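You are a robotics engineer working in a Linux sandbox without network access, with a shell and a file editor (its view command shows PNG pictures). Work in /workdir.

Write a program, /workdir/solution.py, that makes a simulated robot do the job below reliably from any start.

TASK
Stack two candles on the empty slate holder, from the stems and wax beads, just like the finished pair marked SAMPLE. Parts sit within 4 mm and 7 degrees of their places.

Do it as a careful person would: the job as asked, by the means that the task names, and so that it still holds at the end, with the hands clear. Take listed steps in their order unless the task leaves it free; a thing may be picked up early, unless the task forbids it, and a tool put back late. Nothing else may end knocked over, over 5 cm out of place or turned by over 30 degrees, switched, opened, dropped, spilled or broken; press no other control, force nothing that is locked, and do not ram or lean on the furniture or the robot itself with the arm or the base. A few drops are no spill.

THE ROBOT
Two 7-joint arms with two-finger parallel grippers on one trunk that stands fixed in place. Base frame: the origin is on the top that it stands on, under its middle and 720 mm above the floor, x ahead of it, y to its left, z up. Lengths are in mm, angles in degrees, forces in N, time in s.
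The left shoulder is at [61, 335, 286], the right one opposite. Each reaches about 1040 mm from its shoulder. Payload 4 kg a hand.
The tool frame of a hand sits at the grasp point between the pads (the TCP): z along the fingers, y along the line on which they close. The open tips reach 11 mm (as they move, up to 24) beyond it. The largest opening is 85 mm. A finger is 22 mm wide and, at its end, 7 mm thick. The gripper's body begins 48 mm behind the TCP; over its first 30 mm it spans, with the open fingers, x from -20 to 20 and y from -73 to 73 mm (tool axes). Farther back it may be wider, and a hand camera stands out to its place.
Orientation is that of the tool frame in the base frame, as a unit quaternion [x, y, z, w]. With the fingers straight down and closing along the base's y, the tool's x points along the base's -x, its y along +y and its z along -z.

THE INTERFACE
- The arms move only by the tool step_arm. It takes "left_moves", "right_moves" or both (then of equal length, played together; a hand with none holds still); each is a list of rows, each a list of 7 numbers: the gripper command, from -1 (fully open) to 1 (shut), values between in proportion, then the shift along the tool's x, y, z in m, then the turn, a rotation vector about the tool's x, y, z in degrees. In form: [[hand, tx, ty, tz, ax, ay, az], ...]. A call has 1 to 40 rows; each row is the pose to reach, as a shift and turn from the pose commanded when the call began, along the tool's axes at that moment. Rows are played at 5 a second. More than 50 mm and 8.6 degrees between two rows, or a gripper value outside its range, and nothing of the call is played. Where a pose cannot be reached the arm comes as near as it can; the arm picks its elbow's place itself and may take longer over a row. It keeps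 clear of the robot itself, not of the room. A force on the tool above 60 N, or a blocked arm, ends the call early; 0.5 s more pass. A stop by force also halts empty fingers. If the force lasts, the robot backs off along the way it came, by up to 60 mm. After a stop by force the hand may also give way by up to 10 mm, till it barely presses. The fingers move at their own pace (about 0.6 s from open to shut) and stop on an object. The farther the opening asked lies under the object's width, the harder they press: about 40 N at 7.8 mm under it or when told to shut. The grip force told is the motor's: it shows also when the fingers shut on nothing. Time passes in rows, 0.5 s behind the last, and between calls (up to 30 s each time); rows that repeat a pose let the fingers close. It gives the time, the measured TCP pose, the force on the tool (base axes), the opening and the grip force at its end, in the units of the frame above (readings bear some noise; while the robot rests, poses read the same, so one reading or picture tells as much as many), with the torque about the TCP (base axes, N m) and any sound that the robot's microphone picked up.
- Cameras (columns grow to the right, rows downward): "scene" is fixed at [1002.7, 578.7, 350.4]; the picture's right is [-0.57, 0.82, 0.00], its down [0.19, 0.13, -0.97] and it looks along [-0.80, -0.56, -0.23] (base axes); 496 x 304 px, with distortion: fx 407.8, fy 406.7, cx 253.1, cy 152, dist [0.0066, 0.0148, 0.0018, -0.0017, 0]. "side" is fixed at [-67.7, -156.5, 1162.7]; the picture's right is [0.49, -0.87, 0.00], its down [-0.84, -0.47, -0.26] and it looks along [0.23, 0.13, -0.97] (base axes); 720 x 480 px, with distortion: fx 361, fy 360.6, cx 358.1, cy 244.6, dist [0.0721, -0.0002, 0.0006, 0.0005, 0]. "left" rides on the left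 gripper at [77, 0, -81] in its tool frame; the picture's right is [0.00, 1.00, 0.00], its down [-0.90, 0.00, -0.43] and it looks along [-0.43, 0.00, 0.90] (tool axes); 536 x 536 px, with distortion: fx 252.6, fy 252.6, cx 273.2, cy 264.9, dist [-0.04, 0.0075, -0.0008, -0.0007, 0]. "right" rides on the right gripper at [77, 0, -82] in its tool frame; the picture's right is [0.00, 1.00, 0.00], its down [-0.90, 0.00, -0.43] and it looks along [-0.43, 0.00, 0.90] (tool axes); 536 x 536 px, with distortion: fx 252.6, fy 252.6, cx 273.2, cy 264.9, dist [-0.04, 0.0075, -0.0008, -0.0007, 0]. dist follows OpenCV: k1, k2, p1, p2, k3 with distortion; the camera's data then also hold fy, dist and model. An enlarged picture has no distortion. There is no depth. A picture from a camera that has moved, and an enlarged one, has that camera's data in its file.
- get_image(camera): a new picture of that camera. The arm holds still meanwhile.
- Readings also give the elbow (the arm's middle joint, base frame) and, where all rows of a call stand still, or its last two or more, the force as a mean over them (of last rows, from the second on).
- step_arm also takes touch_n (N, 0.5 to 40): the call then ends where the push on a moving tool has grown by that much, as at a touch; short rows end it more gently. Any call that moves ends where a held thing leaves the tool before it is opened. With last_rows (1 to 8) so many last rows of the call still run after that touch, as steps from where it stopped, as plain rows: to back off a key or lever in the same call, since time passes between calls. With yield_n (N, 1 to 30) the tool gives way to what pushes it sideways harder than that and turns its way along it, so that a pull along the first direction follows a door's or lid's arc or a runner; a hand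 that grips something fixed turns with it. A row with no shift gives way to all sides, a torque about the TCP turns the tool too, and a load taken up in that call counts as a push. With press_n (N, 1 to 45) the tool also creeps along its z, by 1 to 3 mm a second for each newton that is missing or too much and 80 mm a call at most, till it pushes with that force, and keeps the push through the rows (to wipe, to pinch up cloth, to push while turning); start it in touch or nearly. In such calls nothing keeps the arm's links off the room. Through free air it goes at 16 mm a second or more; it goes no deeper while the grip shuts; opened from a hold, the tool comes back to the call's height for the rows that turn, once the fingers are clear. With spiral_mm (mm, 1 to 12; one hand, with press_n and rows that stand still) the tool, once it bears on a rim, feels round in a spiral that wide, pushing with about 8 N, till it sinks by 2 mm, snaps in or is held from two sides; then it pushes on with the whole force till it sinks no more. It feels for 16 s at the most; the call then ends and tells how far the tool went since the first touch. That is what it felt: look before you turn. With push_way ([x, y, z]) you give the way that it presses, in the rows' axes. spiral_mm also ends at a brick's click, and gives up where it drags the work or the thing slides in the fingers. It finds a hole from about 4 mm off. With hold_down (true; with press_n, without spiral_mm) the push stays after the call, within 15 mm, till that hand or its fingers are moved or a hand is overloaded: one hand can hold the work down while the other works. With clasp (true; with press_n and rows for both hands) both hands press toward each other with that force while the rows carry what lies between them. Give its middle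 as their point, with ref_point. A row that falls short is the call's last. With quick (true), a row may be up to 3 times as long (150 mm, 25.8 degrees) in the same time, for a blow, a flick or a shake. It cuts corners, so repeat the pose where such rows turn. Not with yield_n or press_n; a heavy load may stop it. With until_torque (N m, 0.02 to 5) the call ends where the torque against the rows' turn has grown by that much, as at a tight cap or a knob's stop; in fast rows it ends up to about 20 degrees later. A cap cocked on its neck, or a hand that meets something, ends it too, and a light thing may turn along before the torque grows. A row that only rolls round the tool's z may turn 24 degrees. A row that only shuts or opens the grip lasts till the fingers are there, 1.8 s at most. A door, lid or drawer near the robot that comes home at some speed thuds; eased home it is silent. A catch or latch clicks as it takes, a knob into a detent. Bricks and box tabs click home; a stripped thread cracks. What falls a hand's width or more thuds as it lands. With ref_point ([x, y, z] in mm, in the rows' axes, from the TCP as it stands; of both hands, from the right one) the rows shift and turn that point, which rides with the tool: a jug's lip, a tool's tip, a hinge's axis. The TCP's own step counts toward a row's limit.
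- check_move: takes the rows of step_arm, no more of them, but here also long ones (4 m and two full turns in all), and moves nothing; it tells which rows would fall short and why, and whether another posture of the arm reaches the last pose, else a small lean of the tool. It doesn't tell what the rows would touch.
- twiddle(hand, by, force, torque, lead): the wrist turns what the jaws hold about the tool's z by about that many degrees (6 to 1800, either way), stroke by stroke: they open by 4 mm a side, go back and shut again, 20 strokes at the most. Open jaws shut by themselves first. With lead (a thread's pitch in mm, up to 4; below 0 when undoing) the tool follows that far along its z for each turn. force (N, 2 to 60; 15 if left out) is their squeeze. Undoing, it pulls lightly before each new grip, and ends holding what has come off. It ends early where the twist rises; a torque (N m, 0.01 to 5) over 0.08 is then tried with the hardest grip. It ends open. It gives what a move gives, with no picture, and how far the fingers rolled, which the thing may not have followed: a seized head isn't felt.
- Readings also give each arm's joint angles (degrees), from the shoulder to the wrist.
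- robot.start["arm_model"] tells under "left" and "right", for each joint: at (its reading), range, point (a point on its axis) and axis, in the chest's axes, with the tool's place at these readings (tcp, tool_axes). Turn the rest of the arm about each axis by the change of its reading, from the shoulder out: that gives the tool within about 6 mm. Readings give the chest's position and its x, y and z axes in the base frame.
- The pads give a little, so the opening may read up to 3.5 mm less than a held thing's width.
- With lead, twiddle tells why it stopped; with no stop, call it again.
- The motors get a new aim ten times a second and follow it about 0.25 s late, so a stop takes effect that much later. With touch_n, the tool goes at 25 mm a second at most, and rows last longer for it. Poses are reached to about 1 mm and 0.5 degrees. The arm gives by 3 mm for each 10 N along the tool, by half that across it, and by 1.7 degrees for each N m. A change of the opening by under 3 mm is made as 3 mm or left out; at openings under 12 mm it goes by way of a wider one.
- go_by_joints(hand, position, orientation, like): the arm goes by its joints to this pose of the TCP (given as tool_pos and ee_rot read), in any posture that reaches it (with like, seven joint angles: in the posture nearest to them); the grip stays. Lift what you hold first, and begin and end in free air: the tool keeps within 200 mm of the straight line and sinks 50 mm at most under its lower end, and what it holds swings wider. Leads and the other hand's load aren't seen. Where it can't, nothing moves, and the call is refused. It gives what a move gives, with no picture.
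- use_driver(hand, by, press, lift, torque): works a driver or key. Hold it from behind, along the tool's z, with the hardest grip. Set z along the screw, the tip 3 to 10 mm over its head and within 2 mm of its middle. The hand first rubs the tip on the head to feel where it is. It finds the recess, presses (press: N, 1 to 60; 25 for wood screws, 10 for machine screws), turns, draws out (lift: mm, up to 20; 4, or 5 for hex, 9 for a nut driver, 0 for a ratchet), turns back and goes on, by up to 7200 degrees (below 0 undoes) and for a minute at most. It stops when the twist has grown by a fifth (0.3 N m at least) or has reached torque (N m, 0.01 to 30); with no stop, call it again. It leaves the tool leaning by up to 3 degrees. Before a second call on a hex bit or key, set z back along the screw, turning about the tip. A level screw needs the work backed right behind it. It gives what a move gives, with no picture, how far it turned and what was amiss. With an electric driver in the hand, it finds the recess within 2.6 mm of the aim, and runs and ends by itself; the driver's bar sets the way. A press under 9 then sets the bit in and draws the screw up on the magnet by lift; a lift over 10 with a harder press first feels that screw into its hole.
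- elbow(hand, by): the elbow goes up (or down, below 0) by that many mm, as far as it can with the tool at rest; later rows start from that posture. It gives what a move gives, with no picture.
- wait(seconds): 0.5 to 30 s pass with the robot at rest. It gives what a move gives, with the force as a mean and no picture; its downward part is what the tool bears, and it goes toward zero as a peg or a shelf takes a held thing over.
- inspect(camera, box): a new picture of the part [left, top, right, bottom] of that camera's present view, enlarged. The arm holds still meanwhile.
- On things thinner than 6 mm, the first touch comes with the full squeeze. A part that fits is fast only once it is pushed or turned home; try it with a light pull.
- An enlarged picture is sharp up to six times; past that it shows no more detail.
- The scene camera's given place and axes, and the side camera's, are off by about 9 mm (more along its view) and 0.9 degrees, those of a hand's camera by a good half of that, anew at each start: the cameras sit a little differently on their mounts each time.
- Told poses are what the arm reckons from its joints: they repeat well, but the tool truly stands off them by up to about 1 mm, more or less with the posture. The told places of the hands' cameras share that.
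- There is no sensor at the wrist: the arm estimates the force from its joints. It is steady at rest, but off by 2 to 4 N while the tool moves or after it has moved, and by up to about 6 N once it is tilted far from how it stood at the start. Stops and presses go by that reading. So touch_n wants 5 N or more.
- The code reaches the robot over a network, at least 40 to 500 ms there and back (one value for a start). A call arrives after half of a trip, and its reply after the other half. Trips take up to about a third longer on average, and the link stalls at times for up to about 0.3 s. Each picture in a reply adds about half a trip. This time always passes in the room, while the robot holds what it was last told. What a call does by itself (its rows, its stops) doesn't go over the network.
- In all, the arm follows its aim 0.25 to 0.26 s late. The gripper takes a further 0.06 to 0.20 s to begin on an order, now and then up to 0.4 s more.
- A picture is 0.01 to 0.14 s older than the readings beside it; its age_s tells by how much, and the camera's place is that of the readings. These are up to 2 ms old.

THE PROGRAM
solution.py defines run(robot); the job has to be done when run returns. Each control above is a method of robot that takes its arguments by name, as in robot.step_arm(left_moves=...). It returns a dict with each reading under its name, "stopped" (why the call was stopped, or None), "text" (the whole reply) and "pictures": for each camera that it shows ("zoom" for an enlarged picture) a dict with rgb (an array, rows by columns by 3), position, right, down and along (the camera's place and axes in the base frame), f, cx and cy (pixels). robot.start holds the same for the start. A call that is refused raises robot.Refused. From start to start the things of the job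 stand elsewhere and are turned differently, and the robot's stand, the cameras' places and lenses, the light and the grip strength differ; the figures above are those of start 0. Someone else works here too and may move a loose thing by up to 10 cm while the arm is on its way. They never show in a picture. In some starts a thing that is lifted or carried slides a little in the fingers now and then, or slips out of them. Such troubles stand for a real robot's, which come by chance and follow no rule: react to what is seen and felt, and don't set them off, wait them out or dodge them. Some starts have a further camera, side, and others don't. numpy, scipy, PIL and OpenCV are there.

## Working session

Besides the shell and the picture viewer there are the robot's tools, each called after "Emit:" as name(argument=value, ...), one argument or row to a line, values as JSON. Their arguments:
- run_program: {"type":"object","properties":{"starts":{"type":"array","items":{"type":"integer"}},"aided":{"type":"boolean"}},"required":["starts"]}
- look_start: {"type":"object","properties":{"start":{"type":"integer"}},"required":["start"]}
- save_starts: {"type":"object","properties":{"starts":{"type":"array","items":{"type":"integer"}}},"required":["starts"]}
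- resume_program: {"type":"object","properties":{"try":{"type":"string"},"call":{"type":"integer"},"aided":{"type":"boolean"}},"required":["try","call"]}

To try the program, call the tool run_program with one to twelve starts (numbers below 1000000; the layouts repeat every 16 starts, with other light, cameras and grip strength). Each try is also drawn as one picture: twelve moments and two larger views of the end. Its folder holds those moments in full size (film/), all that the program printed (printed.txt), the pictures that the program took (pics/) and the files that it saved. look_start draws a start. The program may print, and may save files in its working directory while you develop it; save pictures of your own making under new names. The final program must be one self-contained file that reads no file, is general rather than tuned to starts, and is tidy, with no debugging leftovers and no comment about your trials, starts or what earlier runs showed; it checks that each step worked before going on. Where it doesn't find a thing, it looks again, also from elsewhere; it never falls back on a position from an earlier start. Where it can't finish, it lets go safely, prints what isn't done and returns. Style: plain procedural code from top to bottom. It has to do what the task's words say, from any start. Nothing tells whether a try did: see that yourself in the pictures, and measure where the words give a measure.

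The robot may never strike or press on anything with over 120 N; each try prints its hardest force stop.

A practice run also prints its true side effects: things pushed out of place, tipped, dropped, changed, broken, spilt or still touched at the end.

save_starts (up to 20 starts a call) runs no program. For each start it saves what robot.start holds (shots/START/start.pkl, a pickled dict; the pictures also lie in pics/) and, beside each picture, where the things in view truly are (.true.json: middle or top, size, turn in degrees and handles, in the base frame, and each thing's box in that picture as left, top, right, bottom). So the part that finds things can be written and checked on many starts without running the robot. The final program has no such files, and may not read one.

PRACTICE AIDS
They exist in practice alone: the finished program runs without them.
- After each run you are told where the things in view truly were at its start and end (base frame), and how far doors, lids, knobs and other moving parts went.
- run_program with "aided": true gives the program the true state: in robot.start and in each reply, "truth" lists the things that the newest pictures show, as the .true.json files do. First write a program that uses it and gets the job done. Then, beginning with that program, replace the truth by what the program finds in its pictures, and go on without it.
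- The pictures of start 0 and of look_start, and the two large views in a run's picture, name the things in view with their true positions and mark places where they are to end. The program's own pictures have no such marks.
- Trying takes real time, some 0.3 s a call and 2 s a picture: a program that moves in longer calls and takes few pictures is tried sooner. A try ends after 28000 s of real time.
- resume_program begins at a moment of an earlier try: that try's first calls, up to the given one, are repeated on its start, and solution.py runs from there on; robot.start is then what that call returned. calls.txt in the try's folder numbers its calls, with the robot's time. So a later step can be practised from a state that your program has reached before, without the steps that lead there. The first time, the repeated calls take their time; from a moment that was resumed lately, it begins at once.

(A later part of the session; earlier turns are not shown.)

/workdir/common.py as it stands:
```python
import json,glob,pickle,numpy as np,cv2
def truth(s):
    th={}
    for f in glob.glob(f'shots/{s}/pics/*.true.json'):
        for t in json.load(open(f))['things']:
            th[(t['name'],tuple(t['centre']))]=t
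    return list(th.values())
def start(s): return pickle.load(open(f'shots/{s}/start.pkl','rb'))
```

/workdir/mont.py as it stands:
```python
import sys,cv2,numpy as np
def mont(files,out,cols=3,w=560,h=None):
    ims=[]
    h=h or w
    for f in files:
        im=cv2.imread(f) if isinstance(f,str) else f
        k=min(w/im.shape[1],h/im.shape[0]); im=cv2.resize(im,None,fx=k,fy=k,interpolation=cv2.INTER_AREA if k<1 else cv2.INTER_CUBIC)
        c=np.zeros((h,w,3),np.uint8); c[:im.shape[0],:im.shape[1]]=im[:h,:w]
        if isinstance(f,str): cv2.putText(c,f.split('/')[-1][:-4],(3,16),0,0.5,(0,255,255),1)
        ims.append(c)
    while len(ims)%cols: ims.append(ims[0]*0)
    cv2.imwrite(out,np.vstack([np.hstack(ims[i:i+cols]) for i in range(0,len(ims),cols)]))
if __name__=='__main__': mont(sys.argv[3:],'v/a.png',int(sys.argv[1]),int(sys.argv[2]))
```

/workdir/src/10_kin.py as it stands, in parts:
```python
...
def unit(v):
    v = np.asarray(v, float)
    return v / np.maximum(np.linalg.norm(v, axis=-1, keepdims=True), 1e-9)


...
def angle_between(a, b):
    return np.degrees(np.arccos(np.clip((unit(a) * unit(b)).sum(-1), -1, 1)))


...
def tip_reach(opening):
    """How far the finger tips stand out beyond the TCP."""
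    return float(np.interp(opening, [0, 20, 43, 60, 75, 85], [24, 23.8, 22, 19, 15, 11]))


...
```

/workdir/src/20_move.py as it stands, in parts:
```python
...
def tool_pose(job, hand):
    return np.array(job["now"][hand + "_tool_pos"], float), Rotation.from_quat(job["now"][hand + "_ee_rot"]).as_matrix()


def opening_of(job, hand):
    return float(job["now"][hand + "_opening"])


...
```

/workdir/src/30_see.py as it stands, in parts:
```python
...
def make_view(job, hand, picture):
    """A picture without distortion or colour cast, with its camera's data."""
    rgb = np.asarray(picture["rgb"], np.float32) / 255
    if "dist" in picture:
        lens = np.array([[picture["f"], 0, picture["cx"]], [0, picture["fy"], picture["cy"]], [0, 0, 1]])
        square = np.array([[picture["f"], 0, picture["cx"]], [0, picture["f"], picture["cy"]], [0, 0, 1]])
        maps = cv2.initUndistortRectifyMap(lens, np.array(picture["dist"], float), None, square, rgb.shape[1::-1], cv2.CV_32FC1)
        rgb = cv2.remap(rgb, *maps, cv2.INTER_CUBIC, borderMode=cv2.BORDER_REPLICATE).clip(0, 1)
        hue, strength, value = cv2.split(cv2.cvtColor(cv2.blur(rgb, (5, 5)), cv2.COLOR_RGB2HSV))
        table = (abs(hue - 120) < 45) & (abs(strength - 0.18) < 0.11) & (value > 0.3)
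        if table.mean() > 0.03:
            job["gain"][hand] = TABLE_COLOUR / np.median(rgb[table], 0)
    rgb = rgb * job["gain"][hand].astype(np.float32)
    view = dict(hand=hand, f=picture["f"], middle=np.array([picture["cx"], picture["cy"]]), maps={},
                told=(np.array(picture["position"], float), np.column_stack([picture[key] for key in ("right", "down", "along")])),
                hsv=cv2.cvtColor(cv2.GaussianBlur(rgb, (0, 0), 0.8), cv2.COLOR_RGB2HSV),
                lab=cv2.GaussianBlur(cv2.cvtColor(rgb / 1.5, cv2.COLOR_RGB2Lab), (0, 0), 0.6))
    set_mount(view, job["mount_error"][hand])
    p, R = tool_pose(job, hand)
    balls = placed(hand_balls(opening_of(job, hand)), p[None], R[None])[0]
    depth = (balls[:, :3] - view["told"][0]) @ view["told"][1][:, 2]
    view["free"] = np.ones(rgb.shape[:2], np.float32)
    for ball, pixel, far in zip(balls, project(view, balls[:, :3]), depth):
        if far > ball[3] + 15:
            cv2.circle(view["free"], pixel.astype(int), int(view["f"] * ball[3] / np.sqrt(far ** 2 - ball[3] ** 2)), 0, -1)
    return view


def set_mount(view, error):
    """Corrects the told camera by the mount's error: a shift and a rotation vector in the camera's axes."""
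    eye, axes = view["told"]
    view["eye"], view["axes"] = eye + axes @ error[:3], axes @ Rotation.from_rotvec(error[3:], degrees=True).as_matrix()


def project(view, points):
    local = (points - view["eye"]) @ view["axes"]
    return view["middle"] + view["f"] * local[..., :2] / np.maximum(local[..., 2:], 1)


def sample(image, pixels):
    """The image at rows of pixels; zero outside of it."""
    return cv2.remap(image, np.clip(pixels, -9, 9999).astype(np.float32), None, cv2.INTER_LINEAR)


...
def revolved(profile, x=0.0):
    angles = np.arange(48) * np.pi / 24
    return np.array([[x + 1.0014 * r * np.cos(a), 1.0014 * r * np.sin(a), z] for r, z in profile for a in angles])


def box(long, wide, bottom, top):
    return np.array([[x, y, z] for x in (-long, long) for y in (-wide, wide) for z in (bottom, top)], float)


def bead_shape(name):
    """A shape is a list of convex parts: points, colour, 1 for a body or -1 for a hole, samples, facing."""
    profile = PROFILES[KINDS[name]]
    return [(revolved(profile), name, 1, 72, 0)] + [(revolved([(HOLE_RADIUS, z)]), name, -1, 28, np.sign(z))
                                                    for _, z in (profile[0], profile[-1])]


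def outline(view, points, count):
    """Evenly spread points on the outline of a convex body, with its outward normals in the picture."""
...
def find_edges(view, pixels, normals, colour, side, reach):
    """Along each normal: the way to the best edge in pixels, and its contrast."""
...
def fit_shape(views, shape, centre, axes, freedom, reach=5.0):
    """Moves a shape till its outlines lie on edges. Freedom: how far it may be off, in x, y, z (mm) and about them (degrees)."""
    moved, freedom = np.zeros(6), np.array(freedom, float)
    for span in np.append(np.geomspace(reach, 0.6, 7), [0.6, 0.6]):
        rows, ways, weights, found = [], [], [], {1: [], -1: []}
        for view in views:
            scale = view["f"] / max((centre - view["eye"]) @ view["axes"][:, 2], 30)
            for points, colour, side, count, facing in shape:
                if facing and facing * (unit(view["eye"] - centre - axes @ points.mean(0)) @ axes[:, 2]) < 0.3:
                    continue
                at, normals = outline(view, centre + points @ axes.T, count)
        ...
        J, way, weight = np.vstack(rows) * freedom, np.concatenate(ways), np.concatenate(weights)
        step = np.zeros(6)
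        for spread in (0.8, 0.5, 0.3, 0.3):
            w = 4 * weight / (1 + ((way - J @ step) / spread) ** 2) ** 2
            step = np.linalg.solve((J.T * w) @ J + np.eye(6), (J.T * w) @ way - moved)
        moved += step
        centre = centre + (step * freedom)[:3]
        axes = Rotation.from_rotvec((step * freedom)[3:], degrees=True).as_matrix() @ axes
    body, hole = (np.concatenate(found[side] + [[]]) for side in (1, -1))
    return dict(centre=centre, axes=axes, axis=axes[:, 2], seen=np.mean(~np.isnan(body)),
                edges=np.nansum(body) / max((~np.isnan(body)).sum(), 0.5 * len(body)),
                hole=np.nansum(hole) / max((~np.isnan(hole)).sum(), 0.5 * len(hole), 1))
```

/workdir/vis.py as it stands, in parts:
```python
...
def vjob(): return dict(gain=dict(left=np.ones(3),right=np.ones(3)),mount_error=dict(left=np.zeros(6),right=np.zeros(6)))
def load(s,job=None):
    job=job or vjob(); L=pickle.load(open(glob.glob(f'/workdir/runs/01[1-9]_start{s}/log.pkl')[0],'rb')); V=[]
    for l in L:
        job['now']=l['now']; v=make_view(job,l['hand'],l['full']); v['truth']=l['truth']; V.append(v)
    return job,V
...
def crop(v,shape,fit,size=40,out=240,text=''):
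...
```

View /workdir/v/a.png

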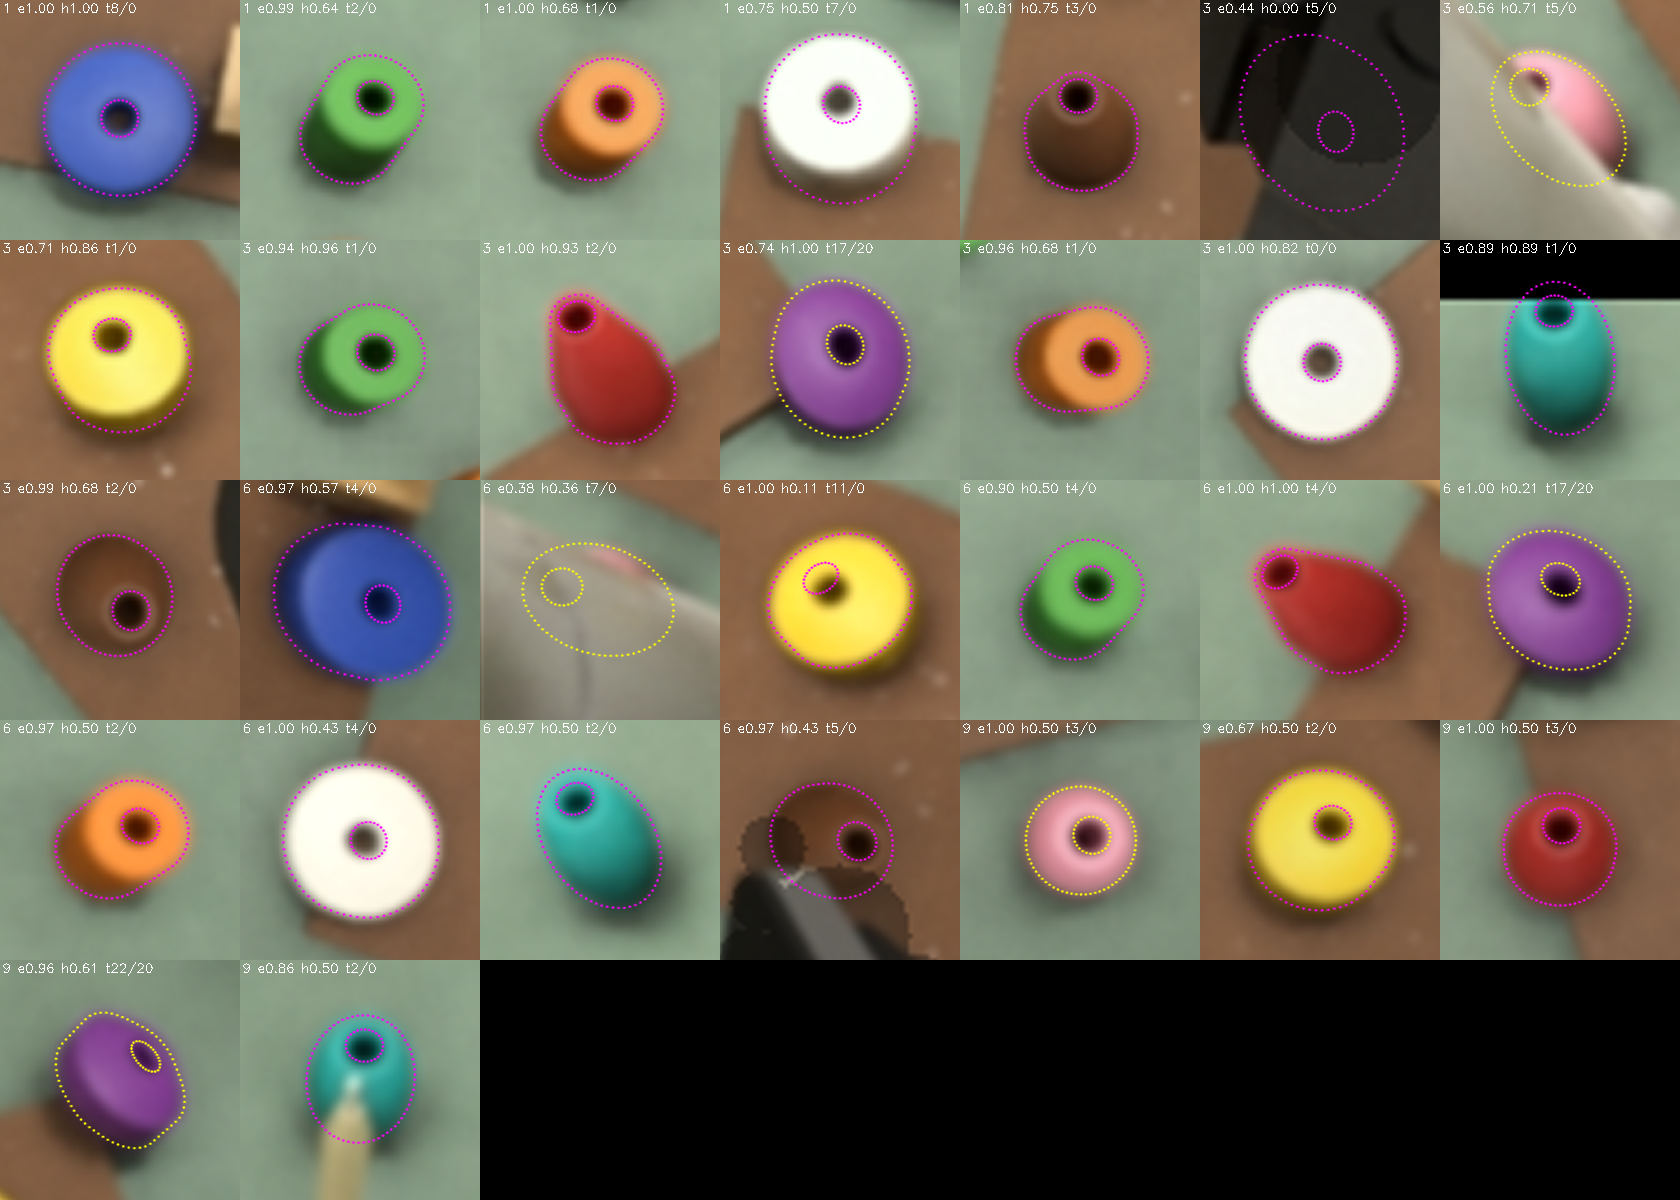

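View /workdir/v/b.png

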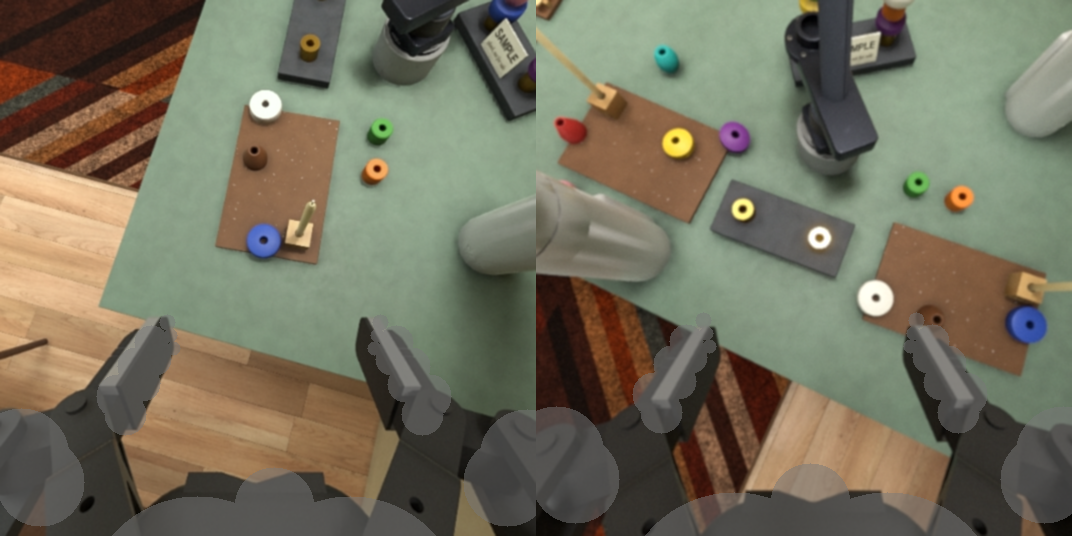

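```bash
cd /workdir; python - <<'E'
s=open('src/30_see.py').read()
a=s.index('    p, R = tool_pose(job, hand)\n    balls = placed'); b=s.index('def set_mount')
s=s[:a]+'''    p, R = tool_pose(job, hand)
    view["free"] = np.ones(rgb.shape[:2], np.float32)
    for part in hand_parts(opening_of(job, hand)):
        corners = cv2.convexHull(project(view, p + part @ R.T).clip(-9999, 9999).astype(np.int32))
        cv2.fillConvexPoly(view["free"], corners, 0)
    return view


def hand_parts(opening):
    """The parts of the hand that its camera sees, as corners of convex bodies."""
    gap, tip = opening / 2, tip_reach(opening)
    pad = box(12, 4.5, tip - 39, tip + 1) + [0, gap + 3.5, 0]
    bone = np.vstack([box(9, 5, tip - 39, tip - 14) + [0, gap + 9, 0], box(15, 9, tip - 50, tip - 36) + [0, gap + 15, 0]])
    link = np.vstack([box(21, 18, tip - 50, tip - 43) + [0, gap + 14, 0], box(24, 34, -100, -85) + [0, 41, 0]])
    return [part * [1, side, 1] for part in (pad, bone, link) for side in (-1, 1)] + [box(25, 40, -100, -48)]


'''+s[b:]
a=s.index('    moved, freedom = np.zeros(6)'); b=s.index('    body, hole = (np.conc')
s=s[:a]+'''    moved, freedom = np.zeros(8), np.array([*freedom, 0.4, 1.0])
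    for span in np.append(np.geomspace(reach, 0.5, 7), [0.5, 0.5]):
        rows, ways, weights, found = [], [], [], {1: [], -1: []}
        for view in views:
            scale = view["f"] / max((centre - view["eye"]) @ view["axes"][:, 2], 30)
            for points, colour, side, count, facing in shape:
                if facing and facing * (unit(view["eye"] - centre - axes @ points.mean(0)) @ axes[:, 2]) < 0.3:
                    continue
                at, normals = outline(view, centre + points @ axes.T, count)
                bleed = np.array([side > 0, side < 0], float)
                pixels = project(view, at) + normals * (bleed @ (moved * freedom)[6:])
                width = max(min(span, 4.0 if side < 0 else span) * scale, 2.0)
                way, contrast = find_edges(view, pixels, normals, colour, side, width)
                free = sample(view["free"], pixels[None])[0] > 0.99
                local = (at - view["eye"]) @ view["axes"]
                pull = np.column_stack([normals, -(normals * local[:, :2]).sum(1) / local[:, 2]]) @ view["axes"].T
                pull *= view["f"] / local[:, 2:]
                rows.append(np.hstack([pull, np.radians(np.cross(at - centre, pull)), np.tile(bleed, (count, 1))]) / width)
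                ways.append(way / width)
                weights.append(free * np.clip((contrast - 0.4) / 1.5, 0, 1))
                found[side].append(np.where(free, (contrast > 1.0) & (abs(way) < max(0.9, 0.3 * scale)), np.nan))
        J, way, weight = np.vstack(rows) * freedom, np.concatenate(ways), np.concatenate(weights)
        step = np.zeros(8)
        for spread in (0.9, 0.7, 0.5, 0.4):
            w = 4 * weight / (1 + ((way - J @ step) / spread) ** 2) ** 2
            step = np.linalg.solve((J.T * w) @ J + np.eye(8), (J.T * w) @ way - moved)
        moved += step
        centre = centre + (step * freedom)[:3]
        axes = Rotation.from_rotvec((step * freedom)[3:6], degrees=True).as_matrix() @ axes
'''+s[b:]
s=s.replace('seen=np.mean(~np.isnan(body)),','seen=np.mean(~np.isnan(body)), bleed=(moved*freedom)[6:],')
s=s.replace('revolved([(HOLE_RADIUS, z)])','revolved([(hole, z)])').replace('def bead_shape(name):','def bead_shape(name, hole=5.7):')
open('src/30_see.py','w').write(s)
E
cat >> vis.py <<'E'
def load_aided(r):
    job=vjob(); L=pickle.load(open(f'/workdir/runs/{r}/log.pkl','rb'))
    for l in L:
        c=l['full']; A=np.column_stack([c['right'],c['down'],c['along']])
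        import dev
        R=A@dev.CAM_R.T; n=l['name']; w=10 if 'stem' in n else 2*SIZES[KINDS[n]][0]
        job['now']={l['hand']+'_tool_pos':c['position']-R@dev.CAM_P,l['hand']+'_ee_rot':Rotation.from_matrix(R).as_quat(),l['hand']+'_opening':w+(0 if l['tag'] in('held','above','lost') else 13)}
        l['v']=make_view(job,l['hand'],c); l['z']=make_view(job,l['hand'],l['zoom'])
    return L
E
cat > t4.py <<'E'
exec(open('vis.py').read())
ims=[]
for r in ('009_start0','010_start4'):
  L=load_aided(r)
  for l in L:
    n=l['name']
    if 'stem' in n or l['tag'] not in('hover','above'): continue
    t=[t for t in l['truth'] if t['name'].startswith(n)][0]
    f0=fit_shape([l['v']],bead_shape(n),np.array(t['centre'],float),np.eye(3),[30,30,10,12,12,0],10)
    sh=bead_shape(n,6.5); f=fit_shape([l['z']],sh,f0['centre'],f0['axes'],[30,30,10,12,12,0],1.5)
    A=l['v']['axes']
    print(n,l['tag'],l['hand'],'full',(f0['centre']-t['centre'])@A,'zoom',(f['centre']-t['centre'])@A,'tilt %.1f %.1f %d'%(angle_between(f0['axis'],UP),angle_between(f['axis'],UP),t['tilt']),f0['bleed'],f['bleed'])
    ims.append(crop(l['z'],sh,f,size=29,out=320,text='e%.2f h%.2f t%d/%d'%(f['edges'],f['hole'],angle_between(f['axis'],UP),t['tilt'])))
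mont(ims[:30],'v/a.png',6,320)
E
python t4.py
```

```text
blue hover left full [-3.3   1.69 -3.19] zoom [-3.24  2.15 -2.26] tilt 0.9 4.5 0 [0.01 0.26] [ 0.08 -1.81]
blue above left full [-2.82  2.36 -3.58] zoom [-2.72  2.18 -4.68] tilt 3.6 0.8 0 [-0.03  0.92] [-0.05  1.09]
pink hover left full [-9.79  0.22 -1.37] zoom [-9.79  0.22 -1.37] tilt 0.3 0.3 0 [0.02 0.  ] [0. 0.]
pink hover left full [-3.01  1.08 -4.31] zoom [-2.89  1.2  -5.01] tilt 0.3 2.8 0 [ 0.08 -0.45] [ 0.14 -2.  ]
pink above left full [-3.41  1.05 -4.88] zoom [-3.22  1.25 -4.93] tilt 1.3 2.4 0 [ 0.03 -0.3 ] [ 0.11 -1.67]
yellow hover left full [-2.98  1.3  -5.5 ] zoom [-2.64  1.72 -4.64] tilt 1.4 3.8 0 [ 0.08 -0.56] [ 0.09 -1.75]
yellow above left full [-3.2   1.94 -4.11] zoom [-2.96  2.41 -3.06] tilt 0.9 4.1 0 [ 0.03 -0.4 ] [ 0.11 -2.12]
green hover left full [-3.67  1.16 -3.68] zoom [-3.18  1.55 -4.98] tilt 0.7 0.6 0 [0.04 0.16] [-0.05  0.86]
green above left full [-3.76  3.2  -5.08] zoom [-3.94  3.6  -5.16] tilt 11.1 13.7 0 [-0.03  0.73] [ 0.1  -1.58]
red hover right full [-6.22  1.39 -1.09] zoom [-5.98  1.1  -2.57] tilt 1.0 0.6 0 [0.01 0.03] [-0.05  0.84]
red above right full [-4.67  1.7  -2.41] zoom [-4.7   1.75 -2.59] tilt 2.5 0.7 0 [-0.07  1.05] [-0.05  0.64]
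purple hover right full [-5.8   1.14 -1.38] zoom [-5.65  1.73 -0.64] tilt 2.8 4.6 0 [0.   0.23] [ 0.09 -1.83]
purple above right full [-5.18  2.27 -1.21] zoom [-4.99  2.61 -0.95] tilt 3.9 3.6 0 [-0.04  0.88] [ 0.1  -1.99]
orange hover right full [-6.14  2.01 -2.58] zoom [-5.6   2.15 -2.62] tilt 0.9 0.7 0 [0.03 0.02] [-0.06  0.93]
orange above right full [-5.68  2.21 -1.28] zoom [-6.11  2.64 -1.37] tilt 8.6 11.6 0 [-0.03  0.46] [ 0.1 -1.6]
white hover right full [-6.38  1.66 -0.01] zoom [-5.97  2.86  3.28] tilt 1.6 2.6 0 [ 0.01 -0.26] [ 0.01 -0.45]
white above right full [-5.73  1.56 -1.06] zoom [-5.57  1.82 -0.39] tilt 2.0 4.5 0 [ 0.01 -0.18] [ 0.09 -1.98]
teal hover right full [-5.59  1.53 -0.3 ] zoom [-5.32  1.67 -1.11] tilt 1.3 3.2 0 [ 0.01 -0.04] [ 0.12 -1.71]
teal above right full [-5.15  3.36  9.24] zoom [-4.17  4.02 10.13] tilt 5.5 6.7 0 [-0.21  2.45] [-0.09  1.19]
brown hover right full [-6.13  0.81 -1.15] zoom [-5.75  0.71 -2.23] tilt 2.3 2.6 0 [0.   0.23] [ 0.14 -1.93]
brown above right full [-5.34  1.25 -1.76] zoom [-5.11  1.08 -1.95] tilt 2.7 3.7 0 [-0.04  0.75] [ 0.05 -0.68]
blue hover left full [-5.95  3.41  2.51] zoom [-5.87  3.88  3.58] tilt 1.6 4.0 0 [-0.04  0.44] [ 0.07 -1.63]
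blue above left full [-6.65  3.84  3.1 ] zoom [-6.48  3.85  2.84] tilt 4.5 4.6 0 [-0.05  0.89] [ 0.08 -1.86]
pink hover left full [-5.88  2.57  0.82] zoom [-5.61  2.75  0.59] tilt 0.2 3.0 0 [-0.01 -0.1 ] [ 0.08 -1.29]
pink above left full [-6.7   3.2   1.39] zoom [-6.53  3.27  1.22] tilt 1.0 3.4 0 [ 0.01 -0.25] [ 0.1  -1.44]
yellow hover left full [-5.58  3.59  0.79] zoom [-5.33  3.98  1.55] tilt 1.6 4.0 0 [-0.01 -0.02] [ 0.06 -1.2 ]
yellow above left full [-6.88  3.75  1.47] zoom [-6.65  4.09  2.09] tilt 0.5 3.5 1 [-0.   -0.12] [ 0.1  -1.89]
green hover left full [-7.08  3.83  1.43] zoom [-7.15  2.72  0.8 ] tilt 2.7 6.8 0 [-0.03  0.11] [ 0.06 -0.95]
green above left full [-6.01  3.25 -0.3 ] zoom [-5.17  4.04  0.04] tilt 7.0 12.1 0 [-0.04  0.59] [ 0.08 -1.49]
red hover left full [-6.78  3.09  1.2 ] zoom [-6.46  3.37  0.68] tilt 1.0 1.4 0 [-0.03  0.25] [ 0.12 -1.78]
```

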